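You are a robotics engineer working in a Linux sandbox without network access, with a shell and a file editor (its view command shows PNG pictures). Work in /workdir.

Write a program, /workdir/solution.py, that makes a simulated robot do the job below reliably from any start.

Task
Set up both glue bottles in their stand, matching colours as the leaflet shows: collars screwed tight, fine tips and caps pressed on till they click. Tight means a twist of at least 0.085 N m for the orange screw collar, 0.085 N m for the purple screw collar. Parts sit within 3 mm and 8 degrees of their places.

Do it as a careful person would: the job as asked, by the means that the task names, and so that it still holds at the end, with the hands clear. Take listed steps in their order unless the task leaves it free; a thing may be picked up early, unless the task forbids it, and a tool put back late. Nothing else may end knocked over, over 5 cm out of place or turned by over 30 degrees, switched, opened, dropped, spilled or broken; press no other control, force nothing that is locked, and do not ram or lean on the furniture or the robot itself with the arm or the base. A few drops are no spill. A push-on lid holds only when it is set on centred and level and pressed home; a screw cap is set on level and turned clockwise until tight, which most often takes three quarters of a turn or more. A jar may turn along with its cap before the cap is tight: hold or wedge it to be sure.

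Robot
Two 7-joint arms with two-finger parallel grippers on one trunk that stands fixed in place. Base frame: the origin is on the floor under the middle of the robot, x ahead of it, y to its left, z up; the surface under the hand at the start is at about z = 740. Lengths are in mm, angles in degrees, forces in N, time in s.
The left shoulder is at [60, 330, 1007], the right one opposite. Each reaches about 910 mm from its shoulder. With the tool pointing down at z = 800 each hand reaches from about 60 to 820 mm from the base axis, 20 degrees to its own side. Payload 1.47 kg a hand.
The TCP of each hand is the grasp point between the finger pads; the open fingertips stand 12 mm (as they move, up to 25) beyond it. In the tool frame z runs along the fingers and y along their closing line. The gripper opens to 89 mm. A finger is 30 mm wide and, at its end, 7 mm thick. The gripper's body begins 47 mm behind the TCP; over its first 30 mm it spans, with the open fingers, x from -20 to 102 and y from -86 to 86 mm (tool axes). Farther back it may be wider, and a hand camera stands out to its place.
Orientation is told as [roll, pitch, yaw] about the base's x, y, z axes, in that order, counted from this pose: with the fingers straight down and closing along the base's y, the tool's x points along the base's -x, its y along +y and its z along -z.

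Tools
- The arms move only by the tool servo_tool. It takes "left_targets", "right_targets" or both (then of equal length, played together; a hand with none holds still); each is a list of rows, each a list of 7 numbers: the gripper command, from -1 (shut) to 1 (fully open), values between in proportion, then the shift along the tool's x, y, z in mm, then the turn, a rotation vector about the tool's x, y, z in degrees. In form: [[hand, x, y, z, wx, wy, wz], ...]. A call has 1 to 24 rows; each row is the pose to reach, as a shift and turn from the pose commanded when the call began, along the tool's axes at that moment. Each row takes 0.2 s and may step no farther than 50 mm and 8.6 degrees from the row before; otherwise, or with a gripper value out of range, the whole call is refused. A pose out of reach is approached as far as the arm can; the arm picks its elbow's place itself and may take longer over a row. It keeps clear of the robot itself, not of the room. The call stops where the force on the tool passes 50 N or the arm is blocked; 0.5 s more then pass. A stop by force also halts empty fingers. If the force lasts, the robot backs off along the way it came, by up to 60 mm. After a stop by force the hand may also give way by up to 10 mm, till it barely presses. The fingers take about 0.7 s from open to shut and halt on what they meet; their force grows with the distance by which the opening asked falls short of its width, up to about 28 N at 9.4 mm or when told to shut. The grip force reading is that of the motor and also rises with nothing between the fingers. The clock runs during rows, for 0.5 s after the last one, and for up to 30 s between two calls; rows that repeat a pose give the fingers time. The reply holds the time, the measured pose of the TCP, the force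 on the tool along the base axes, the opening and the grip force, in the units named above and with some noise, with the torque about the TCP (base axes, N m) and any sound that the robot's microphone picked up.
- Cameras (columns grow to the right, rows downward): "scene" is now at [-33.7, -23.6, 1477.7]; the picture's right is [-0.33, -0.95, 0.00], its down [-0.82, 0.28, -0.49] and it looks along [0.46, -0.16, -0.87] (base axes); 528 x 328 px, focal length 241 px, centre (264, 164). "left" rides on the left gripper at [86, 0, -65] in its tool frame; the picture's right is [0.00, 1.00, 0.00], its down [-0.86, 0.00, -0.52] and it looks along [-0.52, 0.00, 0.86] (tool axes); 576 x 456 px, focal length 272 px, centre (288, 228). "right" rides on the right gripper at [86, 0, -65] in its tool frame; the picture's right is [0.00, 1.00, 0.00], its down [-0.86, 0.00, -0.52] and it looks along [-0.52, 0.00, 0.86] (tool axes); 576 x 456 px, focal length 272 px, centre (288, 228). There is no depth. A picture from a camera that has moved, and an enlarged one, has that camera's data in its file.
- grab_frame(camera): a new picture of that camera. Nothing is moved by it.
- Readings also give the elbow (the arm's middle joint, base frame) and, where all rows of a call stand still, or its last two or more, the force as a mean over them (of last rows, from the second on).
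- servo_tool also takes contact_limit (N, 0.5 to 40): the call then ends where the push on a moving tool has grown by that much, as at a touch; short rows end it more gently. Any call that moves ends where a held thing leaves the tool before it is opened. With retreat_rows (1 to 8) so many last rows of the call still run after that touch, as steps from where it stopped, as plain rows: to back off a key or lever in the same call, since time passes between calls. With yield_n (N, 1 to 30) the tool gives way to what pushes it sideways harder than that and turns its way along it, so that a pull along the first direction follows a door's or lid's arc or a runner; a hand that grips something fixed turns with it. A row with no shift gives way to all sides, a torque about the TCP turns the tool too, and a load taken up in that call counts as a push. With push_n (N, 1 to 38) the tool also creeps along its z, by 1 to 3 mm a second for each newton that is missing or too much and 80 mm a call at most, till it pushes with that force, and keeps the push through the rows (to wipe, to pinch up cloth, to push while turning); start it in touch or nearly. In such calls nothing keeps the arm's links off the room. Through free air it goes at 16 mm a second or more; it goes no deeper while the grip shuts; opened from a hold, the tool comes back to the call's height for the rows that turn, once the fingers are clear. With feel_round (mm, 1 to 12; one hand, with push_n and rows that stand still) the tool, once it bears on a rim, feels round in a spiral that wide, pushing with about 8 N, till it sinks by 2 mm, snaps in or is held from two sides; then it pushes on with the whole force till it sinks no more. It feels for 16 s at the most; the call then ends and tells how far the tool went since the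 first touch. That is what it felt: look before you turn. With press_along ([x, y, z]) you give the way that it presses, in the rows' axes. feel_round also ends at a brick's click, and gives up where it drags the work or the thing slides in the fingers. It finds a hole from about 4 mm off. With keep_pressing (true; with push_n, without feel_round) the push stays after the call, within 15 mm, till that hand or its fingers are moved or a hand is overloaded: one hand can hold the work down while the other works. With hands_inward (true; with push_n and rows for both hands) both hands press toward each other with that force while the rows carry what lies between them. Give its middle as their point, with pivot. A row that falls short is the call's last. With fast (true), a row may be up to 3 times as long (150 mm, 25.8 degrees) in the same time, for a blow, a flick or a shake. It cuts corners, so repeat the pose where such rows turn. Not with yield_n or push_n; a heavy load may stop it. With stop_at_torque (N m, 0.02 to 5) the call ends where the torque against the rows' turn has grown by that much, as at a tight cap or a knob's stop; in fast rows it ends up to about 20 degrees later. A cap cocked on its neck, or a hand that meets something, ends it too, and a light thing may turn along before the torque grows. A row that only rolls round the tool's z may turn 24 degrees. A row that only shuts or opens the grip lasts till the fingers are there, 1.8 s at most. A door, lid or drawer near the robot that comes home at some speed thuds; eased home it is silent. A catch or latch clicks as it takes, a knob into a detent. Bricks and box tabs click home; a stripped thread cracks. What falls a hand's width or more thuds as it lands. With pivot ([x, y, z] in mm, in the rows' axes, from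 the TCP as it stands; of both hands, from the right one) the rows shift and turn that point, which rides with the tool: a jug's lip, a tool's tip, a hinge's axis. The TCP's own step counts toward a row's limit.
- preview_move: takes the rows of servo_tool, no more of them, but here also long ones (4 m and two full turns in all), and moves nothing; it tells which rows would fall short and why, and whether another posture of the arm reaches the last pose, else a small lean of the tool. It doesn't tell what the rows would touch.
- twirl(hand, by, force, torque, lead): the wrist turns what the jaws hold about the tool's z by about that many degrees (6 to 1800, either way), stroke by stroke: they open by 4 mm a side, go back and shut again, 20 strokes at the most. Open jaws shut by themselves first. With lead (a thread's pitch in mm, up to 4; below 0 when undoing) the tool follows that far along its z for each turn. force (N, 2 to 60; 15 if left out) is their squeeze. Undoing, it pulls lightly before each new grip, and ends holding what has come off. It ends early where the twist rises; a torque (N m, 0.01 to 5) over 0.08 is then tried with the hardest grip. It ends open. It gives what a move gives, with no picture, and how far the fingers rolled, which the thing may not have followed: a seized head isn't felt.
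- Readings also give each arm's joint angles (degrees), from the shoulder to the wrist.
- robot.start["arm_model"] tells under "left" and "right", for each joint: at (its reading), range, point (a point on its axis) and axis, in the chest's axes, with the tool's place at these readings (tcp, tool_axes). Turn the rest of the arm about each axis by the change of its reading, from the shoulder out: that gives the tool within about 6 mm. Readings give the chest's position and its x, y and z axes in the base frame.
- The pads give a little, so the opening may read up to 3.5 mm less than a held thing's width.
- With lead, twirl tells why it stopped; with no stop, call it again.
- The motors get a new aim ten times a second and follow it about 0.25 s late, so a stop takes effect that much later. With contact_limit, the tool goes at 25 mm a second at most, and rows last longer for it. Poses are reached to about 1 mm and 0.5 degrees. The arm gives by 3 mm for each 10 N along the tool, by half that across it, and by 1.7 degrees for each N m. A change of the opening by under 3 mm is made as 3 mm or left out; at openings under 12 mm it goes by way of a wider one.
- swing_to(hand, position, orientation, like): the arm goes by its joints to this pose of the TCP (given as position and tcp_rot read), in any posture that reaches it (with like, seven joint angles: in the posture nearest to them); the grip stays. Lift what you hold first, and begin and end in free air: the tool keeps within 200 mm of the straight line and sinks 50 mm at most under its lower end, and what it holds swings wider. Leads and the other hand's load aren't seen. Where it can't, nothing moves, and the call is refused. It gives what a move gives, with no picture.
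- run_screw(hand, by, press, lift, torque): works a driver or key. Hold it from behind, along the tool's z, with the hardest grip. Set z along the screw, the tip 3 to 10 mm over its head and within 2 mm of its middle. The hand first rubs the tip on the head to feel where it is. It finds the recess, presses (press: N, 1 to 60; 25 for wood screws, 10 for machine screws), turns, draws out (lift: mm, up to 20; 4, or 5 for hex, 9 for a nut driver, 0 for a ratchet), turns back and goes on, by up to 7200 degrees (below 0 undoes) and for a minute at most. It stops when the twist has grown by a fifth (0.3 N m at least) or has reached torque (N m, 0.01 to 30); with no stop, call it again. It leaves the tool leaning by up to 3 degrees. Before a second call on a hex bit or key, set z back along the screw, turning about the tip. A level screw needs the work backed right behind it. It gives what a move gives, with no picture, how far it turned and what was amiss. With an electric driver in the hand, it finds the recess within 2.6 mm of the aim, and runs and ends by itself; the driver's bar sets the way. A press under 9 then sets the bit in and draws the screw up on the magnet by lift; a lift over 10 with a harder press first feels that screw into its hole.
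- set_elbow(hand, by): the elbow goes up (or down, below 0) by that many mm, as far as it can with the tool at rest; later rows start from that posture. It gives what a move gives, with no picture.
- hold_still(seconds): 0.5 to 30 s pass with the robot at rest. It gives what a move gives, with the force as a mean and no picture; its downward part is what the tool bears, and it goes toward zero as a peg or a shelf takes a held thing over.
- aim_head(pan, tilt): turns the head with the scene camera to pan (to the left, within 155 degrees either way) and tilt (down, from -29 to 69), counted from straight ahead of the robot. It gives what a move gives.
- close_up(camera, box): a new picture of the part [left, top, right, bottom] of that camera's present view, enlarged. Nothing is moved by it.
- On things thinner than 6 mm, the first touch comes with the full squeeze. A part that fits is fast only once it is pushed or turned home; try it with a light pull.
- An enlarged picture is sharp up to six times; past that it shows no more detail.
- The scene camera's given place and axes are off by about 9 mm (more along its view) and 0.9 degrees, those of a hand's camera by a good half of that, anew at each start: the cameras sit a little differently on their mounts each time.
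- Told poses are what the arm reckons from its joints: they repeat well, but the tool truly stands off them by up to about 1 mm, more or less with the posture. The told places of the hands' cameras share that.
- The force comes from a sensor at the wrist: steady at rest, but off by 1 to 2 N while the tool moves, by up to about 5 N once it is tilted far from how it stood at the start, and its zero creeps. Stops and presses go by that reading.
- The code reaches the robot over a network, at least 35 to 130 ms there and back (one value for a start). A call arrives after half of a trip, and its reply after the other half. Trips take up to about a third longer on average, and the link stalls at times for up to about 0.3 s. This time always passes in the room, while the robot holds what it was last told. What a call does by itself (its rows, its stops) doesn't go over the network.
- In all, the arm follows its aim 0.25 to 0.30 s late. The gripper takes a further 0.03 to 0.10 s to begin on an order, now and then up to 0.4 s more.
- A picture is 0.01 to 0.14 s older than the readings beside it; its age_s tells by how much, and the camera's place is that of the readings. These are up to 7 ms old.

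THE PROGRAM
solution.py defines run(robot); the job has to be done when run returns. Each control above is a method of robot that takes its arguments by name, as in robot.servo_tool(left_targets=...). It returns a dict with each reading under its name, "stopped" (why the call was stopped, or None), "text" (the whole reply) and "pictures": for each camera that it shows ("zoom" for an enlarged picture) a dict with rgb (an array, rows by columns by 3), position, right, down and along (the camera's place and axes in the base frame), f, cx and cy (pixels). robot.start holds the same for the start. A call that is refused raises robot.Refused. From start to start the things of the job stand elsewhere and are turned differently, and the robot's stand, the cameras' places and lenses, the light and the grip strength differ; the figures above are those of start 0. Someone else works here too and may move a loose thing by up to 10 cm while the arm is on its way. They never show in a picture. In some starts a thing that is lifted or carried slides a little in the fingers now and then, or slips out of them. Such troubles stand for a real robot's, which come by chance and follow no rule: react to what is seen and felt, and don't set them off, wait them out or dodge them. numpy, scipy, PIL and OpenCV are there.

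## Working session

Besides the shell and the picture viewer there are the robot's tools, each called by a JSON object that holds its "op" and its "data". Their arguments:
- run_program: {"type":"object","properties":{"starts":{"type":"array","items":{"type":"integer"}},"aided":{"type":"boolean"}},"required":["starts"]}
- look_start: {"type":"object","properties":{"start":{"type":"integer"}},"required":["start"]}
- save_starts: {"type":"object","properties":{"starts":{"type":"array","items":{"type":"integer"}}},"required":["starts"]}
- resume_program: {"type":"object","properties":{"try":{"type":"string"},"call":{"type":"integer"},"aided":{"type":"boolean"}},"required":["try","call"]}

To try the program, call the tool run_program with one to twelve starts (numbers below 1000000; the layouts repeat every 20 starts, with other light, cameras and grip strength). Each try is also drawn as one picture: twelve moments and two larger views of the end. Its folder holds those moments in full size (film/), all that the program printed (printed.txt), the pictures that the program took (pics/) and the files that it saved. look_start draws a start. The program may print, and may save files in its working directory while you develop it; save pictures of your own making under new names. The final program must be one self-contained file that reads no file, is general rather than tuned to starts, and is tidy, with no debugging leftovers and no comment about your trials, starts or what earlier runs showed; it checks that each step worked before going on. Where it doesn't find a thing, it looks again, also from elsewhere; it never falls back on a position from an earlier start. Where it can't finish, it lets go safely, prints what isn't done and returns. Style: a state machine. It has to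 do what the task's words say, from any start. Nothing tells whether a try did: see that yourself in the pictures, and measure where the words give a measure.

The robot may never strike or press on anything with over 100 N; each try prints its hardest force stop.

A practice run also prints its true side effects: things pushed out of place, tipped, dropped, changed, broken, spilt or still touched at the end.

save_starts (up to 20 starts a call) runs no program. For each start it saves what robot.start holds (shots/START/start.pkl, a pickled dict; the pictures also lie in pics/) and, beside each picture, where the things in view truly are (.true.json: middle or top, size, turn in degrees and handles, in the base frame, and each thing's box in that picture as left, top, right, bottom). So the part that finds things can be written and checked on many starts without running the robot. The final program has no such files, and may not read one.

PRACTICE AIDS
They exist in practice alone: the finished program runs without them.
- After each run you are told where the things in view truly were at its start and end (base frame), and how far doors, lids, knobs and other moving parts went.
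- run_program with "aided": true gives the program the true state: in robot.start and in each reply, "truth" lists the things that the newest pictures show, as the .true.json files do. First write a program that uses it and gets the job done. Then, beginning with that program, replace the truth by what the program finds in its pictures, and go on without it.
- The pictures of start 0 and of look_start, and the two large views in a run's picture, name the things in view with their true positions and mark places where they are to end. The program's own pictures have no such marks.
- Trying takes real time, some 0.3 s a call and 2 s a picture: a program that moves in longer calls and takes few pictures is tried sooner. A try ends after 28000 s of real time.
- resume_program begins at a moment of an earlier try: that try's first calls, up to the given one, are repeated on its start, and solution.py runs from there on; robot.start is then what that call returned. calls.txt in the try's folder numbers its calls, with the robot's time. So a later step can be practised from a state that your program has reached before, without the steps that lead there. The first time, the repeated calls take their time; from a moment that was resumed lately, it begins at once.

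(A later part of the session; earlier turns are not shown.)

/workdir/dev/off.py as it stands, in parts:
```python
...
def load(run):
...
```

```bash
cd /workdir && cat dev/off.py dev/collect1.py dev/hook_common.py t1.py; echo ------; cat dev/e10.py dev/e11.py dev/e12.py; ls runs | tail -30
```

```text
"""offline harness: exec the src parts, build Views from logs"""
import sys,os,pickle,glob,time
os.chdir('/workdir')
for f in sorted(glob.glob('src/*.py')): exec(compile(open(f).read(),f,'exec'),globals())
np.set_printoptions(precision=2,suppress=True,linewidth=220)
RUNS=sorted(glob.glob('runs/02[345]_start*'),key=lambda r:int(r.split('start')[1])%20)
class Fake:
    def __init__(s,start): s.start=start
def load(run):
    D=pickle.load(open(run+'/log.pkl','rb'))
    L=Link(Fake(D['start'])); H={n:Hand(L,n) for n in('left','right')}
    H['left'].other=H['right']; H['right'].other=H['left']
    V=[]
    for e in D['log']:
        L.readings.update(e['readings']); pic=dict(e['pic']); pic['rgb']=cv2.imdecode(pic['rgb'],1)
        v=View(H[e['cam']],pic); v.tag=e['tag']; V.append(v)
    return H,V,D.get('truth')
def show(ims,n=4,w=2000,path='v/a.png'):
    ims=[np.clip(i,0,255).astype('u1') for i in ims]
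    ims=[cv2.cvtColor(i,cv2.COLOR_GRAY2RGB) if i.ndim==2 else i for i in ims]
    h,ww=max(i.shape[0] for i in ims),max(i.shape[1] for i in ims)
    ims=[cv2.copyMakeBorder(i,0,h-i.shape[0],0,ww-i.shape[1],cv2.BORDER_CONSTANT) for i in ims]
    while len(ims)%n: ims.append(ims[0]*0)
    im=np.vstack([np.hstack(ims[i:i+n]) for i in range(0,len(ims),n)])[...,::-1]
    s=min(1,w/im.shape[1]); cv2.imwrite(path,cv2.resize(im,None,fx=s,fy=s,interpolation=cv2.INTER_AREA))
def label(im,t,y=15):
    im=np.ascontiguousarray(np.clip(im,0,255).astype('u1')); cv2.putText(im,t,(5,y),0,.55,(0,160,0),2); return im
def calibrated(r):
    H,V,T=load(r); p,R,val=pickle.load(open('dev/cal.pkl','rb'))[r]
    c=Calibration(list(H.values()),[v for v in V if v.tag=='stand'],Pose(p,R)); c.apply(val); c.measure_wood(Pose(p,R))
    return H,V,T,Pose(p,R)
def kind_of(n): return [k for k in KINDS if k in n][0]
def draw(v,kind,pose,blinds=(),im=None,col=(0,255,0),surf='paint'):
    im=np.ascontiguousarray(np.clip(v.rgb,0,255).astype('u1')) if im is None else im
    _,px,n=getattr(SHAPES[kind],surf).outline(v,pose,blinds)
    for q,m in zip(px,n): cv2.line(im,tuple((q*16).astype(int).tolist()),tuple(((q+2*m)*16).astype(int).tolist()),col,1,cv2.LINE_AA,4)
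    return im
def blinds_of(V,st):
    lv=[v for v in V if v.tag=='leaflet']
    lf=find_leaflet(np.concatenate([stereo_points(a,b) for a,b in zip(lv,lv[1:]) if a.hand is b.hand]),st,740)
    return [(st,Boxes([((-28,-75,-28),(28,75,0)),((-36,-83,-28),(36,83,-14))])),(lf,Boxes([((-150,-225,0),(4,225,306))]))],lf
def aim(point,az,el,dist):
    R=tool_down(az,CAMERA_DIP-el); cam=Pose(np.zeros(3),R)@CAMERA
    return Pose(np.asarray(point,float)-dist*cam.axis-cam.p,R)
def run(robot):
    L=Link(robot); H={n:Hand(L,n) for n in('left','right')}; log=[]; truth={}
    def shot(h,tag,P=None,rad=None):
        if P is None: r=L('grab_frame',camera=h.name); pic=r['pictures'][h.name]
        else:
            v=(h.pose@CAMERA).inverse(P); u=271.6*v[:2]/v[2]+[288,228]; q=max(271.6*rad/v[2],38)
            box=np.clip([u[0]-q*576/456,u[1]-q,u[0]+q*576/456,u[1]+q],0,[576,456,576,456])
            r=L('close_up',camera=h.name,box=[int(round(b)) for b in box]); pic=r['pictures']['zoom']
        for t in r['truth']: truth[t['name']]=t
        pic=dict(pic); pic['rgb']=cv2.imencode('.png',pic['rgb'])[1]
        log.append(dict(tag=tag,cam=h.name,pic=pic,readings={k:v for k,v in L.readings.items() if k.startswith(('left_','right_'))},truth=r['truth']))
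    def go(h,goal):
        q=h.arm.solve(goal)
        if q is None: print('no ik',h.name,goal.p); return False
        try: h.swing(goal,q)
        except Trouble as e: print(e,h.name,h.pose.p,goal.p,h.joints,q); return False
        return True
    park=lambda h:go(h,Pose(np.array([330,470.*h.side,1020]),tool_down(0)))
    try:
        for h in H.values(): h.grip(0)
        for h in sorted(H.values(),key=lambda h:-h.side*h.pose.p[1]): park(h)
        for h in H.values():
            for hd in (0,-90,90,180)[::1]:
                if go(h,Pose(np.array([440,200.*h.side,1050]),tool_down(hd*h.side))): shot(h,'survey')
            park(h)
        S=np.array(truth['glue bottle stand']['centre'])+[0,0,14.]
        for h in H.values():
            for az,el,d in [(0,65,230),(90,35,260),(90,85,230),(-90,55,200),(-170,50,230)]:
                if go(h,aim(S,az*h.side,el,d)): shot(h,'stand',S,75)
            for dy in(0,120):
                if go(h,Pose(np.array([S[0]-40,S[1]+dy*h.side,1000]),tool_down(0,-65))): shot(h,'leaflet')
            for n,t in list(truth.items()):
                c=np.array(t['centre'])
                if n.split()[0] in COLOURS and 'foam' not in n and (c[1]>0)==(h.side>0):
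                    d=260 if 'bottle' in n else 230
                    for az in(20,110):
                        g=aim(c,az*h.side+(0 if 'bottle' not in n else 70*h.side),CAMERA_DIP,d)
                        if az==20: go(h,Pose(np.r_[g.p[:2],980],g.R))
                        if go(h,g): shot(h,n,c,60 if 'bottle' in n else 36)
                    h.line(h.pose.moved(UP*(980-h.pose.p[2])))
            park(h)
    finally:
        pickle.dump(dict(log=log,truth=truth,start={k:v for k,v in robot.start.items() if k!='pictures'}),open('log.pkl','wb'))

# ---- dev only
import pickle, time
np.set_printoptions(precision=2,suppress=True,linewidth=220)
exec(open('dev/off.py').read())
out={}
for r in RUNS:
    H,V,T=load(r)
    S=np.array(T['glue bottle stand']['centre'])+[0,0,14]
    sv=[v for v in V if v.tag=='survey']
    st=Pose(S+[2,3,0],np.eye(3))
    t2=time.time()
    use=[v for v in V if v.tag in('stand','survey','leaflet') and v.shows(st(np.array([[0,-40,0],[0,40,0.]]))).all() or v.tag=='stand']
    c=Calibration(list(H.values()),use,st); st,miss=c.run()
    print(r[-7:],len(use),st.p-S,'%.1f'%(heading(st.R[:,0])),'miss %.3f'%miss,c.values[4:13],c.values[13:],'t %.1f'%(time.time()-t2))
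    out[r]=(st.p,st.R,c.values)
pickle.dump(out,open('dev/cal.pkl','wb'))
------
def run(robot):
    g=Rig(robot); g.g['left']=28/44.5-1; g.g['right']=24/44.5-1
    try: go(g)
    finally: g.save()
def tr(g,word):
    r=g.call('grab_frame',camera='scene')
    print('   T',[(t['name'][:12],t['centre'],t['yaw'],t['tilt']) for t in r['truth'] if any(w in t['name'] for w in word)])
def go(g):
    h='right'; W=['orange label','orange tall','orange fine']
    g.move('left',[450,250,980])
    g.move(h,[400,-100,980])
    M=np.array([396.55,-420.62,748.3]); a=np.array([-.25,.97,0]); a/=np.linalg.norm(a)
    x=-a; z=np.array([0,0,-1.]); R=np.c_[x,np.cross(z,x),z]
    p=M+6*x; p[2]=740.7+25+1.2
    g.swing(h,p+[0,0,120],R); g.grip(h,28); g.exact(h,p+[0,0,20],R); g.shot(h,M,25,tag='pre'); g.exact(h,p,R); g.show(h,'at')
    off=g.pose(h)[1].T@(M-g.pose(h)[0]); print(off)
    g.grip(h,0); g.show(h,'shut')
    g.move(h,p+[0,0,130],R); g.shot(h,g.pose(h)[0]+R@off,25,tag='held')
    H=np.array([300,-20,870.])
    RA=down(90,-45); RB=down(-90,-45)
    g.swing(h,H-RA@off,RA); g.exact(h,H-RA@off,RA); g.show(h,'present')
    H=g.pose(h)[0]+g.pose(h)[1]@off-np.array([-.6,-1.45,.9]); d=RA[:,0]
    pB=H-(12.8+25)*d; b='left'
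    g.grip(b,26)
    g.swing(b,pB-60*d,RB); g.show(b,'near'); g.shot(b,H-10*d,30,tag='offered')
    g.exact(b,pB-30*d,RB); g.show(b,'near'); g.shot(b,H-10*d,30,tag='offered')
    g.exact(b,pB-8*d,RB); g.show(b,'near')
    g.move(b,pB,RB,step=2,contact_limit=4); g.show(b,'there')
    g.shot('right',H,30,tag='offered'); g.shot('left',H,30,tag='offered')
    g.grip(b,0); g.show(b,'shut')
    g.grip(h,28); g.show(b,'released')
    g.move(h,g.pose(h)[0]-40*RA[:,2]+10*d)
    g.shot('right',H,30,tag='taken'); g.shot('left',H,30,tag='taken'); tr(g,W)
    g.move(h,[350,-250,960])
    R=down(-90,0)
    g.move(b,[330,20,960],R)
    P=np.array([430.5,-29.8,0]); T=np.array([430,-30,865.])
    g.exact(b,P+[0,0,916],R); g.show(b,'above'); tr(g,W)
    g.shot(b,T,30,tag='own')
    for yaw in (90,150):
        RL=down(yaw,-45)
        g.swing(h,tool_for_cam(T,RL,210),RL); g.show(h)
        g.shot(h,T,30,tag='side')
def run(robot):
    g=Rig(robot); g.g['right']=28/44.5-1; g.g['left']=-1
    try: go(g)
    finally: g.save()
def tr(g,word):
    r=g.call('grab_frame',camera='scene')
    print('   T',[(t['name'][:12],t['centre'],t['yaw'],t['tilt']) for t in r['truth'] if any(w in t['name'] for w in word)])
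def go(g):
    h='left'; W=['orange label','orange tall','orange fine']
    R=down(-90,0)
    P=np.array([430.2,-29.9,0]); T=np.array([430,-30,858.])
    g.exact(h,P+[0,0,897],R); g.show(h,'above'); g.shot('right',T,30,tag='side')
    ff=np.zeros(3)
    for i in range(20):
        p,Rc=g.pose(h); e=(P-p)*[1,1,0]*.9
        d=Rc.T@(e+[0,0,-2.5]); w=rv(Rc.T@R)*.5
        g.call('servo_tool',left_targets=[[-1,*d,*w]]*2); g.show(h,'step%d'%i); t=g.reply['text']; F=g.last['left_ft_force'][2]
        if i%3==2: g.shot('right',T,30,tag='F%.0f'%F)
        if 'heard' in t: print({k:v for k,v in g.reply.items() if 'heard' in k}); break
        if F>40: break
    tr(g,W)
    g.grip(h,26); g.move(h,P+[0,0,950]); tr(g,W)
    g.shot('right',T,30,tag='done')
def run(robot):
    g=Rig(robot)
    try: go(g)
    finally: g.save()
def go(g):
    # look at the left gripper with the right camera
    g.move('left',[400,100,900],down(0,0))
    T=np.array([400,100,980.])
    R=down(90,-59); g.swing('right',tool_for_cam(T,R,420),R); g.show('right')
    g.shot('right',T,170,tag='side')
    g.move('left',[400,100,900],down(-90,0))
    for gap in (89,56,40,28,0):
        g.grip('left',gap); g.show('left'); g.shot('right',T,170,tag='front%d'%gap)
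015_start0
016_start0
017_start0
018_start0
019_start0
020_start0
021_start0
022_start0
023_start4
023_start5
024_start0
024_start21
024_start22
024_start23
024_start26
024_start27
024_start28
024_start29
024_start30
024_start31
024_start32
024_start33
025_start34
025_start35
025_start36
025_start37
025_start38
025_start39
025_start44
025_start45
```

View /workdir/start0/pics/000_scene.png

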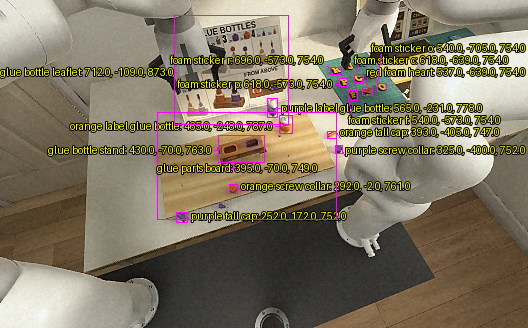

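```bash
cd /workdir && for f in dev/x_core.py dev/e2.py dev/e4.py dev/e5.py dev/e6.py dev/e7.py dev/e8.py dev/e9.py; do echo "=== $f"; cat $f; done; cat tab.py
```

```text
=== dev/x_core.py
import numpy as np, cv2, pickle
from scipy.spatial.transform import Rotation as Ro
np.set_printoptions(precision=2,suppress=True,linewidth=200)
R0=np.diag([-1.,1,-1])
def rot(v): return Ro.from_rotvec(np.asarray(v,float),degrees=True).as_matrix()
def rv(R): return Ro.from_matrix(R).as_rotvec(degrees=True)
def down(yaw,tilt=0): return rot([0,0,yaw])@R0@rot([0,tilt,0])
class Rig:
    def __init__(s,robot):
        s.r=robot; s.last=dict(robot.start); s.g={'left':1.,'right':1.}; s.n=0; s.log=[]
    def call(s,name,**k):
        r=getattr(s.r,name)(**k); s.n+=1
        s.last.update({a:b for a,b in r.items() if a not in('pictures',)})
        s.reply=r
        return r
    def pose(s,h):
        return np.array(s.last[h+'_position'],float), Ro.from_euler('xyz',s.last[h+'_tcp_rot'],degrees=True).as_matrix()@R0
    def show(s,h,tag=''):
        L=s.last
        extra=[l for l in s.reply['text'].split('\n') if not l.startswith(('time','left','right','chest','head'))]
        print(s.n,tag,h,'t',L['time'],L[h+'_position'],L[h+'_tcp_rot'],'F',L[h+'_ft_force'],'T',L[h+'_torque'],'gap',L[h+'_finger_gap'],'gf',L[h+'_gripper_force'],'q',L[h+'_joint angles'],s.reply['stopped'],extra)
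    def grip(s,h,gap,rows=1):
        s.g[h]=float(np.clip(gap/44.5-1,-1,1))
        return s.call('servo_tool',**{h+'_targets':[[s.g[h],0,0,0,0,0,0]]*rows})
    def move(s,h,p=None,R=None,step=40,astep=8,turn=None,**k):
        for it in range(6):
            p0,Rc=s.pose(h)
            if p is None: p=p0
            if R is None: R=Rc
            d=Rc.T@(np.asarray(p,float)-p0); w=rv(Rc.T@R)
            n=int(max(1,np.ceil(np.linalg.norm(d)/step),np.ceil(np.linalg.norm(w)/astep)))
            rows=[[s.g[h],*(d*(i+1)/n),*(w*(i+1)/n)] for i in range(min(n,24))]
            r=s.call('servo_tool',**{h+'_targets':np.array(rows).tolist()},**k)
            if n<=24 or r['stopped']: return r
    def exact(s,h,p,R=None):
        if R is None: R=s.pose(h)[1]
        s.move(h,p,R)
        for i in range(5):
            p0,Rc=s.pose(h); d=Rc.T@(p-p0); w=rv(Rc.T@R)
            if np.linalg.norm(d[:2])<.35 and abs(d[2])<.6: break
            s.call('servo_tool',**{h+'_targets':np.array([[s.g[h],*(d-[0,0,3]),*w],[s.g[h],*d,*w]]).tolist()})
    def swing(s,h,p,R,like=None):
        k=dict(like=list(like)) if like is not None else {}
        return s.call('swing_to',hand=h,position=[float(x) for x in p],orientation=Ro.from_matrix(R@R0.T).as_euler('xyz',degrees=True).tolist(),**k)
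    def shot(s,h,P=None,rad=None,tag='',box=None):
        if P is not None:
            p,R=s.pose(h)
            c=p+R@[86,0,-65]; A=R@np.array([[0,1,0],[-.856,0,-.517],[-.517,0,.856]]).T
            v=A.T@(np.asarray(P,float)-c); u=271.6*v[:2]/v[2]+[288,228]; r=max(271.6*rad/v[2],38)
            box=[u[0]-r*576/456,u[1]-r,u[0]+r*576/456,u[1]+r]
            box=np.clip(box,0,[576,456,576,456])
        if box is None: r=s.call('grab_frame',camera=h); pic=r['pictures'][h]
        else: r=s.call('close_up',camera=h,box=[int(round(b)) for b in box]); pic=r['pictures']['zoom']
        s.log.append(dict(n=s.n,tag=tag,cam=h,pic=pic,left=s.pose('left'),right=s.pose('right'),gap={k:s.last[k+'_finger_gap'] for k in s.g},truth=r.get('truth')))
        return pic
    def save(s): pickle.dump(s.log,open('log.pkl','wb'))
def tool_for_cam(P,R,dist,off=0):
    """TCP position so that the camera's axis passes through P at dist."""
    ax=R@rot([0,off,0])@[-.517,0,.856]
    return np.asarray(P,float)-dist*ax-R@[86,0,-65]
=== dev/e2.py
def run(robot):
    g=Rig(robot)
    try: go(g)
    finally: g.save()
def tr(g,word):
    r=g.call('grab_frame',camera='scene')
    for t in r['truth']:
        if word in t['name']: print('   T',t['name'],t['centre'],t['yaw'],t['tilt'],t['foot_top_z'])
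def go(g):
    g.swing('left',[350,330,1000],down(90))
    h='right'
    R=down(-125)
    g.swing(h,[464.8,-248.3,900],R); g.grip(h,50)
    g.exact(h,np.array([464.8,-248.3,810]),R); g.show(h,'at')
    g.grip(h,0); g.show(h,'shut')
    g.move(h,[464.8,-248.3,880],R); g.show(h,'lifted')
    g.shot(h,tag='held bottle')
    R=down(-90)
    g.exact(h,np.array([429.6,-31,860]),R); g.show(h,'over')
    g.shot(h,[429.6,-31,810],60,tag='held bottle')
    for yaw,t in [(-90,-30)]:
        Rl=down(yaw,t); P=[430,-30,830]
        g.swing('left',tool_for_cam(P,Rl,300,5),Rl); g.show('left'); g.shot('left',P,60,tag='bottle side')
    g.exact(h,np.array([429.6,-31,843]),R)
    g.move(h,[429.6,-31,805],R,step=3,contact_limit=6); g.show(h,'down')
    g.shot('left',P,60,tag='bottle side')
    z=g.pose(h)[0][2]
    g.call('servo_tool',right_targets=[[-1,0,0,0,0,0,0]]*6,push_n=10); g.show(h,'push')
    g.grip(h,50); g.show(h,'open')
    g.move(h,[429.6,-31,900],R); g.move(h,[400,-300,950],R)
    tr(g,'orange')
    for yaw,t in [(-90,-40),(-40,-40),(-130,-30)]:
        Rl=down(yaw,t); P=[430,-30,800]
        try: g.swing('left',tool_for_cam(P,Rl,230,5),Rl)
        except Exception as e: print(e); continue
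        g.show('left'); g.shot('left',P,45,tag='bottle seated')
    h='left'
    R=down(90)
    g.move(h,g.pose(h)[0]+[0,0,60])
    g.swing(h,[292.1,-1.5,850],R); g.grip(h,45)
    g.exact(h,np.array([292.1,-1.5,749+25+3]),R); g.grip(h,0); g.show(h,'collar shut')
    g.move(h,[292.1,-1.5,900],R); g.shot(h,g.pose(h)[0]-[0,0,18],30,tag='held collar')
    g.exact(h,np.array([430.2,-29.55,835+28]),R); g.shot(h,g.pose(h)[0]-[0,0,25],30,tag='collar over')
    Rr=down(80,-45); P=[430,-30,830]
    g.swing('right',tool_for_cam(P,Rr,230,5),Rr); g.shot('right',P,35,tag='collar side')
    g.move(h,[430.2,-29.55,815+28],R,step=2,contact_limit=4); g.show(h,'collar down')
    g.shot('right',P,35,tag='collar side')
=== dev/e4.py
def run(robot):
    g=Rig(robot); g.g['left']=-1
    try: go(g)
    finally: g.save()
def tr(g,word):
    r=g.call('grab_frame',camera='scene')
    for t in r['truth']:
        if word in t['name']: print('   T',t['name'],t['centre'],t['yaw'],t['tilt'],t['foot_top_z'])
def go(g):
    h='left'; P=[430,-30,835]
    R=rot([-4.6,0,0])@down(90)
    off=np.array([3.25,0,27.1])
    N=np.array([430.3,-28.9,832])
    g.move(h,g.pose(h)[0]+[0,0,6])
    g.exact(h,N+[0,0,4]-R@off,R); g.show(h,'over')
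    g.move(h,N+[0,0,-14]-R@off,R,step=1.5,contact_limit=4); g.show(h,'down'); print('mouth',g.pose(h)[0]+R@off)
    g.shot('right',P,35,tag='collar side')
    g.call('servo_tool',left_targets=[[-1,0,0,0,0,0,0]]*6,push_n=5); g.show(h,'push'); print('mouth',g.pose(h)[0]+R@off)
    z=(g.pose(h)[0]+R@off)[2]
    g.grip(h,36); g.show(h,'open')
    g.shot('right',P,35,tag='collar side'); tr(g,'orange')
    g.exact(h,np.array([N[0],N[1],z+25+3]),down(90))
    for i in range(4):
        g.call('twirl',hand=h,by=360,lead=3,torque=.12,force=15); g.show(h,'twirl')
        g.shot('right',P,35,tag='collar side'); tr(g,'orange')
=== dev/e5.py
def run(robot):
    g=Rig(robot); g.g['left']=-.2
    try: go(g)
    finally: g.save()
def tr(g,word):
    r=g.call('grab_frame',camera='scene')
    for t in r['truth']:
        if word in t['name']: print('   T',t['name'],t['centre'],t['yaw'],t['tilt'],t['foot_top_z'])
def go(g):
    h='left'; P=[430,-30,835]
    g.move(h,R=down(230))
    g.exact(h,np.array([430.2,-28.5,824+29]),down(270))
    g.grip(h,0); g.show(h,'shut')
    for i in range(40):
        r=g.call('servo_tool',left_targets=[[-1,0,0,.035,0,0,7]],stop_at_torque=.1); L=g.last
        print(i,L['left_tcp_rot'][2],L['left_position'],L['left_ft_force'],L['left_torque'],r['stopped'],r.get('sound'))
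        if abs(L['left_torque'][2])>.13 or r['stopped']: break
    g.show(h)
    g.shot('right',P,35,tag='collar side'); tr(g,'orange')
=== dev/e6.py
def run(robot):
    g=Rig(robot); g.g['left']=-1
    try: go(g)
    finally: g.save()
def tr(g,word):
    r=g.call('grab_frame',camera='scene')
    print('   T',[(t['name'][:12],t['centre'],t['yaw'],t['tilt']) for t in r['truth'] if any(w in t['name'] for w in word)])
def go(g):
    h='left'; P=[430,-30,835]
    Ts=[.1,.1,.1,.13,.16,.2,.25,.3,.4,.5,.7]
    for st in range(3):
        g.grip(h,36)
        for y in (0,90,180,270): g.move(h,R=down(y))
        g.exact(h,np.array([430.2,-29,821.5+29]),down(290)); g.grip(h,0); g.show(h,'shut')
        for i in range(40):
            if g.last['left_joint angles'][6]<-140 or not Ts: break
            T=Ts[0]
            r=g.call('servo_tool',left_targets=[[-1,0,0,0,0,0,3*(i+1)] for i in range(10)],stop_at_torque=T); L=g.last
            print(T,L['left_tcp_rot'][2],L['left_position'],L['left_ft_force'],L['left_torque'],(r['stopped'] or '')[:20],[l for l in r['text'].split('\n') if not l.startswith(('time','left','right','chest','head','stopped'))])
            if r['stopped']:
                Ts.pop(0); tr(g,['orange label','orange screw','stand'])
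        tr(g,['orange label','orange screw','stand'])
        if not Ts: break
    g.shot('right',P,35,tag='collar side')
=== dev/e7.py
def run(robot):
    g=Rig(robot); g.g['left']=-.2
    try: go(g)
    finally: g.save()
def tr(g,word):
    r=g.call('grab_frame',camera='scene')
    print('   T',[(t['name'][:12],t['centre'],t['yaw'],t['tilt']) for t in r['truth'] if any(w in t['name'] for w in word)])
def go(g):
    h='left'; W=['orange label','orange screw','stand']
    g.move('right',[380,-300,950],down(150))
    g.move(h,R=down(230))
    n=0
    for st in range(4):
        g.grip(h,36)
        if st:
            for y in (90,180,270): g.move(h,R=down(y))
        g.exact(h,np.array([430.2,-29,820+29.]),down(290)); g.grip(h,0); g.show(h,'shut')
        if st<2:
            g.call('servo_tool',left_targets=[[-1,0,0,.07*(i+1),0,0,14*(i+1)] for i in range(20)],stop_at_torque=.06); g.show(h); tr(g,W)
            if not g.reply['stopped']: continue
        for i in range(70):
            r=g.call('servo_tool',left_targets=[[-1,0,0,0,0,0,4]]); L=g.last
            print((L['left_tcp_rot'][2],L['left_torque'][2]),end=' ')
            if L['left_torque'][2]>.05: n+=1; print(); tr(g,W)
            if n>12: break
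        if n>12: break
    g.grip(h,36); tr(g,W)
    g.call('twirl',hand=h,by=180,lead=1.75,torque=.15,force=25); g.show(h,'twirl'); tr(g,W)
=== dev/e8.py
def run(robot):
    g=Rig(robot); g.g['left']=-.2
    try: go(g)
    finally: g.save()
def tr(g,word):
    r=g.call('grab_frame',camera='scene')
    print('   T',[(t['name'][:12],t['centre'],t['yaw'],t['tilt']) for t in r['truth'] if any(w in t['name'] for w in word)])
def go(g):
    h='left'; W=['orange label','orange screw','orange fine']
    g.move(h,[430,-29,920])
    M=np.array([400.62,116.18,755.7]); a=np.array([.93,-.37,0]); a/=np.linalg.norm(a)
    x=-a; z=np.array([0,0,-1.]); R=np.c_[x,np.cross(z,x),z]
    p=M+7.5*x; p[2]=749+25+1.2
    g.swing(h,p+[0,0,120],R); g.grip(h,28); g.exact(h,p+[0,0,20],R); g.shot(h,M,25,tag='pre'); g.exact(h,p,R); g.show(h,'at')
    off=g.pose(h)[1].T@(M-g.pose(h)[0]); print(off)
    g.grip(h,0); g.show(h,'shut')
    g.move(h,p+[0,0,130],R); g.shot(h,g.pose(h)[0]+R@off,25,tag='held')
    H=np.array([300,-20,870.])
    RA=down(-90,-45); RB=down(90,-45)
    g.swing(h,H-RA@off,RA); g.exact(h,H-RA@off,RA); g.show(h,'present')
    H=g.pose(h)[0]+g.pose(h)[1]@off+np.array([-.6,-1.45,.9]); d=RA[:,0]
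    pB=H-(10.8+25)*d
    g.grip('right',24)
    g.swing('right',pB-60*d,RB); g.show('right','near'); g.shot('right',H,30,tag='offered')
    print(g.call('preview_move',right_targets=[[0,0,0,60,0,0,0]])['text'])
    g.exact('right',pB-30*d,RB); g.show('right','near'); g.shot('right',H,30,tag='offered')
    g.exact('right',pB-8*d,RB); g.show('right','near'); g.shot('right',H,30,tag='offered')
    g.move('right',pB,RB,step=2,contact_limit=4); g.show('right','there'); g.show('left'); print(pB)
    g.shot('right',H,30,tag='offered'); g.shot('left',H,30,tag='offered')
    g.grip('right',0); g.show('right','shut'); g.show('left')
    g.grip('left',28); g.show('right','released')
    g.move('left',g.pose('left')[0]-40*RA[:,2]+10*d)
    g.shot('right',H,30,tag='taken'); g.shot('left',H,30,tag='taken'); tr(g,W)
=== dev/e9.py
def run(robot):
    g=Rig(robot); g.g['left']=28/44.5-1; g.g['right']=-1
    try: go(g)
    finally: g.save()
def tr(g,word):
    r=g.call('grab_frame',camera='scene')
    print('   T',[(t['name'][:12],t['centre'],t['yaw'],t['tilt']) for t in r['truth'] if any(w in t['name'] for w in word)])
def go(g):
    h='right'; W=['orange label','orange screw','orange fine']
    R=down(90,0)
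    P=np.array([430.2,-31.9,0]); T=np.array([430,-30,842.])
    g.exact(h,P+[0,0,883],R); g.show(h,'above'); g.shot('left',T,25,tag='side')
    for i in range(14):
        p,Rc=g.pose(h); e=(P-p)*[1,1,0]*.8
        if i>0: e+=np.array([-.12,-.1,0])*3.5
        d=Rc.T@(e+[0,0,-2.5]); w=rv(Rc.T@R)*.5
        g.call('servo_tool',right_targets=[[-1,*d,*w]]*2); g.show(h,'step%d'%i); t=g.reply['text']; k={k:v for k,v in g.reply.items() if k not in('text','pictures','truth')}; F=g.last['right_ft_force'][2]
        if i%2: g.shot('left',T,25,tag='F%.0f'%F)
        if 'click' in t: print(t); print(k); break
        if F>40: break
    tr(g,W)
    g.grip(h,24); g.move(h,P+[0,0,930]); tr(g,W)
    g.shot('left',T,25,tag='done')
import json,pickle
for s in range(20):
    th={}
    for c in ['scene','left','right']:
        for t in json.load(open(f'shots/{s}/pics/000_{c}.true.json'))['things']:
            th[t['name']]=t
    d=pickle.load(open(f'shots/{s}/start.pkl','rb'))
    print('==',s,d['left_position'],d['right_position'],d['head pan, tilt'],d['chest position'], d['pictures']['left']['f'],d['pictures']['right']['f'],d['pictures']['scene']['f'])
    for n in sorted(th):
        if 'foam' in n: continue
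        t=th[n]
        print('  ',n,t['centre'],t['yaw'],t['tilt'],t['foot_top_z'], t['size'] if s==0 or 'glue' not in n and 'orange' not in n and 'purple' not in n else '', {k:v for k,v in t.items() if k not in('name','centre','yaw','tilt','foot_top_z','size','box')} or '')
```

```bash
cd /workdir && python3 - <<'E'
import pickle,glob,numpy as np
np.set_printoptions(precision=1,suppress=True,linewidth=200)
for r in sorted(glob.glob('runs/02[345]_start*'),key=lambda r:int(r.split('start')[1])%20):
    D=pickle.load(open(r+'/log.pkl','rb')); T=D['truth']
    S=np.array(T['glue bottle stand']['centre'])
    s='%2d S%s '%(int(r.split('start')[1])%20,S[:2].round())
    for k in ('bottle','collar','tip','cap'):
        for c in ('orange','purple'):
            t=[t for n,t in T.items() if n.startswith(c) and k in n and 'foam' not in n]
            if t: t=t[0]; d=np.array(t['centre']); s+='%s%s(%d,%d,%d|%d) '%(c[0],k[:2],d[0],d[1],d[2],t['tilt'])
    print(s)
print(T['glue bottle stand']); print([t for n,t in T.items() if 'tip' in n][0])
print({k:v for k,v in D['start'].items() if k not in('truth','text')})
E
```

```text
 0 S[430. -70.] obo(465,-248,787|0) pbo(565,-231,778|0) oco(292,-2,761|0) pco(325,-400,752|0) oti(418,109,756|90) pti(244,38,747|90) oca(393,-405,747|90) pca(252,172,752|109) 
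 1 S[480. -70.] obo(541,-243,787|0) pbo(533,176,787|0) oco(443,68,761|0) pco(349,-386,752|0) oti(319,-116,756|90) pti(368,-348,756|90) oca(491,-300,756|90) pca(455,165,756|90) 
 2 S[430.  80.] obo(493,-208,787|0) pbo(500,273,787|0) oco(322,-49,761|0) pco(420,-97,761|0) oti(321,331,756|90) pti(288,45,756|90) oca(361,-237,747|90) pca(271,327,756|90) 
 3 S[480. -20.] obo(592,-84,778|0) pbo(563,252,787|0) oco(416,336,752|0) pco(406,-218,761|0) oti(472,245,756|90) pti(342,-112,756|90) oca(446,-143,756|90) pca(373,168,756|90) 
 4 S[480. -20.] obo(614,-222,762|73) pbo(550,-65,787|0) oco(322,6,761|0) pco(294,-52,752|0) oti(481,245,756|90) pti(345,-225,756|90) oca(465,-143,756|90) pca(424,153,756|90) 
 4 S[480. -20.] obo(614,-222,762|73) pbo(550,-65,787|0) oco(322,6,761|0) pco(294,-52,752|0) oti(481,245,756|90) pti(345,-225,756|90) oca(465,-143,756|90) pca(424,153,756|90) 
 5 S[530. 130.] obo(674,76,752|90) pbo(664,196,752|90) oco(369,295,761|0) pco(393,226,761|0) oti(548,261,756|90) pti(499,278,756|90) oca(402,-64,756|90) pca(345,191,747|90) 
 5 S[530. 130.] obo(674,76,752|90) pbo(664,196,752|90) oco(369,295,761|0) pco(393,226,761|0) oti(548,261,756|90) pti(499,278,756|90) oca(402,-64,756|90) pca(345,191,747|90) 
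 6 S[530. 130.] obo(641,-72,778|0) pbo(568,409,787|0) oco(399,304,761|0) pco(448,-222,752|0) oti(395,377,756|90) pti(376,-106,756|90) oca(407,-97,756|90) pca(386,176,756|90) 
 7 S[430. 130.] obo(497,-62,787|0) pbo(513,360,787|0) oco(290,110,761|0) pco(292,-129,761|0) oti(261,262,749|82) pti(299,-15,756|90) oca(315,-186,747|90) pca(343,348,756|90) 
 8 S[430.  80.] obo(521,-84,787|0) pbo(562,255,778|0) oco(229,5,752|0) pco(294,12,761|0) oti(328,304,756|90) pti(320,-177,756|90) oca(355,-111,756|90) pca(266,232,756|90) 
 9 S[580.  30.] obo(601,-169,787|0) pbo(670,-91,787|0) oco(462,296,761|0) pco(511,-250,761|0) oti(583,315,756|90) pti(425,-67,756|90) oca(554,-240,756|90) pca(477,232,756|90) 
10 S[530.  30.] obo(578,-176,787|0) pbo(603,227,787|0) oco(372,84,761|0) pco(498,-174,761|0) oti(405,161,756|90) pti(424,-263,749|81) oca(495,-132,756|90) pca(394,287,756|90) 
11 S[480.  80.] obo(567,76,787|0) pbo(567,232,787|0) oco(456,346,761|0) pco(337,-208,761|0) oti(324,273,756|90) pti(439,-112,756|90) oca(359,-75,756|90) pca(337,154,756|90) 
12 S[530. -20.] obo(646,2,778|0) pbo(624,78,787|0) oco(509,-183,761|0) pco(406,-196,761|0) oti(453,258,756|90) pti(447,-208,756|90) oca(330,-41,747|90) pca(381,216,756|90) 
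13 S[430.  30.] obo(505,-230,787|0) pbo(561,-83,778|0) oco(399,369,752|0) pco(341,-319,752|0) oti(260,161,756|90) pti(400,-170,756|90) oca(316,-96,756|90) pca(318,288,756|90) 
14 S[580. -20.] obo(652,-135,787|0) pbo(662,125,787|0) oco(454,174,761|0) pco(403,-162,756|27) oti(560,184,756|90) pti(398,150,748|115) oca(511,-222,756|90) pca(432,72,756|90) 
15 S[480. 130.] obo(546,145,787|0) pbo(545,211,787|0) oco(438,345,761|0) pco(347,-22,761|0) oti(333,394,756|90) pti(417,-121,756|90) oca(251,153,747|90) pca(371,340,756|90) 
16 S[480.  30.] obo(570,-69,787|0) pbo(529,302,787|0) oco(440,231,761|0) pco(301,46,756|24) oti(432,288,756|90) pti(445,188,756|90) oca(356,-202,756|90) pca(363,297,756|90) 
17 S[580. -20.] obo(658,-60,787|0) pbo(650,297,778|0) oco(455,114,761|0) pco(401,-131,752|0) oti(395,-29,745|102) pti(533,145,756|90) oca(424,-242,756|90) pca(461,255,756|90) 
18 S[530.  30.] obo(594,-106,787|0) pbo(600,242,787|0) oco(375,39,761|0) pco(527,-145,761|0) oti(432,341,747|90) pti(362,102,749|82) oca(404,-108,756|90) pca(439,179,756|90) 
19 S[430. -20.] obo(509,-158,787|0) pbo(506,115,787|0) oco(282,-20,761|0) pco(278,-135,761|0) oti(413,232,756|90) pti(397,-335,747|90) oca(213,-149,747|90) pca(411,164,756|90) 
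{'name': 'glue bottle stand', 'centre': [430.0, -20.0, 763.0], 'size': [150.0, 56.0, 28.0], 'yaw': -90.0, 'tilt': 0, 'foot_top_z': [749.0, 777.0]}
{'name': 'orange fine tip', 'centre': [413.0, 232.0, 756.0], 'size': [14.0, 14.0, 37.0], 'yaw': -160.0, 'tilt': 90, 'foot_top_z': [749.0, 763.0]}
{'stopped': None, 'time': 0.0, 'left_position': [462.0, 13.0, 1022.4], 'left_tcp_rot': [0.0, 0.0, 0.0], 'left_ft_force': [0.0, 0.0, 0.0], 'left_torque': [0.0, 0.0, 0.0], 'left_finger_gap': 88.8, 'left_gripper_force': 0.1, 'left_joint angles': [24.9, 6.8, 14.2, 99.9, -1.8, 73.5, -140.5], 'left_elbow': [132.3, 282.2, 1292.1], 'right_position': [459.8, -426.3, 1028.9], 'right_tcp_rot': [0.0, 0.0, 0.0], 'right_ft_force': [0.0, 0.0, 0.0], 'right_torque': [0.0, 0.0, 0.0], 'right_finger_gap': 88.8, 'right_gripper_force': 0.1, 'right_joint angles': [-65.7, -19.5, 45.4, 120.1, 14.3, 74.4, 154.0], 'right_elbow': [68.0, -257.1, 1295.2], 'chest position': [-0.0, -0.1, 1006.9], 'chest axes': [[1.0, 0.0004, 0.0], [-0.0004, 1.0, 0.0], [0.0, 0.0, 1.0]], 'head pan, tilt': [-5.2, 60.3], 'arm_model': {'left': {'at': [24.93, 6.78, 14.21, 99.91, -1.76, 73.54, -140.48], 'range': [[-175.0, 175.0], [-116.0, 118.0], [-175.0, 175.0], [-3.0, 181.0], [-175.0, 175.0], [-95.0, 178.0], [-175.0, 175.0]], 'point': [[60.0, 330.0, 0.0], [60.0, 330.0, 0.0], [91.3, 315.4, 291.0], [131.7, 282.4, 284.9], [403.5, 61.2, 262.1], [403.5, 61.2, 262.1], [462.1, 12.9, 165.1]], 'axis': [[0.0, 0.0, -1.0], [0.4215, 0.9068, 0.0], [-0.107, 0.0497, -0.993], [0.6296, 0.7764, -0.029], [-0.7396, 0.6104, 0.2836], [0.6366, 0.7712, 0.0005], [-0.0001, -0.0006, 1.0]], 'slides': [False, False, False, False, False, False, False], 'tcp': [462.1, 13.0, 15.3], 'tool_axes': [[-1.0, 0.0003, -0.0001], [0.0003, 1.0, 0.0006], [0.0001, 0.0006, -1.0]]},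 'right': {'at': [-65.73, -19.54, 45.38, 120.09, 14.3, 74.38, 154.02], 'range': [[-175.0, 175.0], [-116.0, 118.0], [-175.0, 175.0], [-3.0, 181.0], [-175.0, 175.0], [-95.0, 178.0], [-175.0, 175.0]], 'point': [[60.0, -330.0, 0.0], [60.0, -330.0, 0.0], [19.7, -240.7, 276.1], [68.1, -257.0, 288.5], [391.2, -393.1, 268.6], [391.2, -393.1, 268.6], [459.5, -426.4, 171.6]], 'axis': [[0.0, 0.0, 1.0], [0.9116, 0.4111, 0.0], [-0.1375, 0.3048, 0.9424], [0.3645, 0.9003, -0.238], [0.8658, -0.4217, -0.2692], [0.4378, 0.8991, -0.0002], [0.0, -0.0002, -1.0]], 'slides': [False, False, False, False, False, False, False], 'tcp': [459.5, -426.4, 21.8], 'tool_axes': [[-1.0, -0.0003, 0.0], [-0.0003, 1.0, -0.0002], [0.0, -0.0002, -1.0]]}}}
```

```bash
cd /workdir && for r in runs/01[0-9]_start0 runs/02[0-2]_start0; do echo "== $r $(wc -l < $r/printed.txt)"; head -c 300 $r/printed.txt | head -2; done; 
```

```text
== runs/010_start0 35
7 shut left t 227.5 [430.5, -28.6, 853.5] [-0.1, -0.3, -90.1] F [0.6, 0.3, 0.0] T [-0.01, -0.06, 0.0] gap 24.8 gf 27.7 q [39.6, 16.5, 4.6, 115.8, -1.4, 47.5, 134.9] None []
0 -96.7 [430.3, -28.8, 853.4] [-0.1, 0.2, 0.0] [-0.02, -0.04, 0.02] None None
== runs/011_start0 18
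0.1 41.1 [431.0, -28.4, 852.9] [0.0, 0.1, -0.2] [-0.02, -0.02, 0.02]  [] head pan, tilt: [-19.0, 60.6]
   T [('orange label', [430.0, -30.0, 794.0], -101.0, 1), ('orange screw', [430.0, -29.0, 835.0], 97.0, 1), ('glue bottle ', [430.0, -70.0, 763.0], -91.0, 0)]
== runs/012_start0 59
9 shut left t 291.5 [430.8, -28.7, 850.5] [-0.3, -0.2, -70.1] F [-0.3, 0.3, 0.0] T [-0.06, -0.02, 0.01] gap 24.8 gf 27.7 q [16.0, 19.3, 29.8, 115.5, -12.2, 48.2, 162.4] None []
0.1 -99.9 [430.4, -28.9, 850.3] [-0.2, 0.5, -0.2] [-0.08, 0.0, 0.02]  []
== runs/013_start0 36
10 shut left t 232.4 [429.5, -29.4, 849.4] [0.4, -0.1, -69.8] F [-0.2, 0.2, 0.1] T [-0.07, 0.02, 0.0] gap 24.8 gf 28.0 q [42.7, 16.8, 1.7, 116.1, -1.1, 46.8, 155.3] None []
11  left t 238.2 [430.1, -29.6, 847.5] [-0.4, -0.2, 9.9] F [-0.1, 0.1, -0.2] T [-0.08, 0.03, 0.01] gap 24.8 gf 27.8 q [4.9, 22.== runs/014_start0 15
11 at left t 335.7 [393.5, 118.6, 775.0] [0.0, -0.3, -21.6] F [-0.1, 0.3, -0.2] T [-0.06, 0.0, 0.0] gap 28.0 gf 0.1 q [56.7, 8.5, -23.4, 144.9, 7.1, 27.2, -174.4] None []
[-7.41  0.37 19.34]
== runs/015_start0 41
4 above right t 370.8 [429.7, -31.0, 900.4] [-0.1, 0.0, 90.2] F [0.1, 0.2, 0.2] T [-0.03, 0.0, -0.01] gap 8.8 gf 27.9 q [19.0, 5.8, 20.4, 122.0, -2.6, 52.6, 130.7] None []
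   T [('orange label', [430.0, -30.0, 793.0], -100.0, 0), ('orange screw', [430.0, -30.0, 832.0], -24.0, 0), ('orange fine ', [4== runs/016_start0 24
5 above right t 375.5 [429.9, -31.4, 885.9] [0.3, 0.2, 89.9] F [0.1, 0.0, 0.0] T [-0.01, 0.01, 0.0] gap 8.8 gf 27.8 q [19.2, 7.4, 20.2, 122.7, -3.2, 50.8, 131.4] None []
   T [('orange label', [430.0, -30.0, 793.0], -100.0, 0), ('orange screw', [430.0, -30.0, 832.0], -24.0, 0), ('orange fine ', [430== runs/017_start0 30
5 above right t 375.5 [429.4, -31.4, 882.7] [0.0, 0.2, 89.9] F [0.2, 0.1, 0.1] T [-0.02, 0.03, 0.0] gap 8.8 gf 28.0 q [19.3, 7.5, 20.2, 123.1, -3.6, 50.1, 131.7] None []
   T [('orange label', [430.0, -30.0, 793.0], -100.0, 0), ('orange screw', [430.0, -30.0, 832.0], -24.0, 0), ('orange fine ', [430== runs/018_start0 18
3 above right t 373.6 [429.6, -31.3, 883.6] [0.0, -0.2, 89.7] F [0.0, 0.5, 0.1] T [-0.08, -0.01, 0.0] gap 8.8 gf 28.0 q [19.1, 7.2, 20.2, 123.3, -3.0, 49.8, 131.4] None []
   T [('orange label', [430.0, -30.0, 793.0], -100.0, 0), ('orange screw', [430.0, -30.0, 832.0], -24.0, 0), ('orange fine ', [4== runs/019_start0 17
2 above right t 379.1 [430.0, -31.8, 883.0] [-0.5, -0.1, 90.2] F [0.1, 0.1, 0.2] T [-0.02, 0.01, 0.0] gap 8.8 gf 28.0 q [19.2, 7.1, 20.2, 123.7, -3.5, 49.3, 131.3] None []
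4 step0 right t 380.2 [429.9, -31.6, 881.0] [0.0, -0.3, 89.7] F [0.4, 0.1, 0.4] T [0.01, 0.05, 0.0] gap 8.8 gf 27.9 q [19.1, 7.5== runs/020_start0 15
9 at right t 406.9 [397.9, -426.3, 767.5] [-0.1, -0.1, 104.4] F [-0.1, 0.3, -0.2] T [-0.04, -0.02, 0.0] gap 27.6 gf 0.0 q [9.9, 3.3, -25.2, 153.5, 3.9, 23.6, 56.8] None []
[-5.8  -0.07 19.21]
== runs/021_start0 13
1 above left t 445.2 [430.1, -30.1, 897.3] [0.0, 0.2, -89.9] F [-0.1, 0.6, -0.4] T [-0.11, 0.02, 0.0] gap 14.8 gf 28.0 q [14.7, 15.2, 31.8, 112.4, -9.9, 55.2, 141.4] None []
3 step0 left t 446.3 [430.4, -30.1, 895.0] [0.0, 0.2, -89.8] F [-0.1, 0.5, -0.6] T [-0.08, 0.01, 0.01] gap 14.8 gf 27.8 q [14.== runs/022_start0 6
2  right t 4.2 [400.3, -220.4, 1019.4] [0.2, -59.1, 90.0] F [0.2, 0.0, 0.0] T [0.0, 0.02, 0.01] gap 88.8 gf 0.1 q [24.5, -23.1, -35.7, 141.8, 47.0, 75.0, 61.9] None []
5  left t 8.5 [399.3, 99.4, 900.1] [0.1, 0.1, -86.0] F [0.1, -0.3, -0.1] T [0.04, 0.03, 0.0] gap 88.8 gf 0.0 q [152.3, -115.6, -52.7
```

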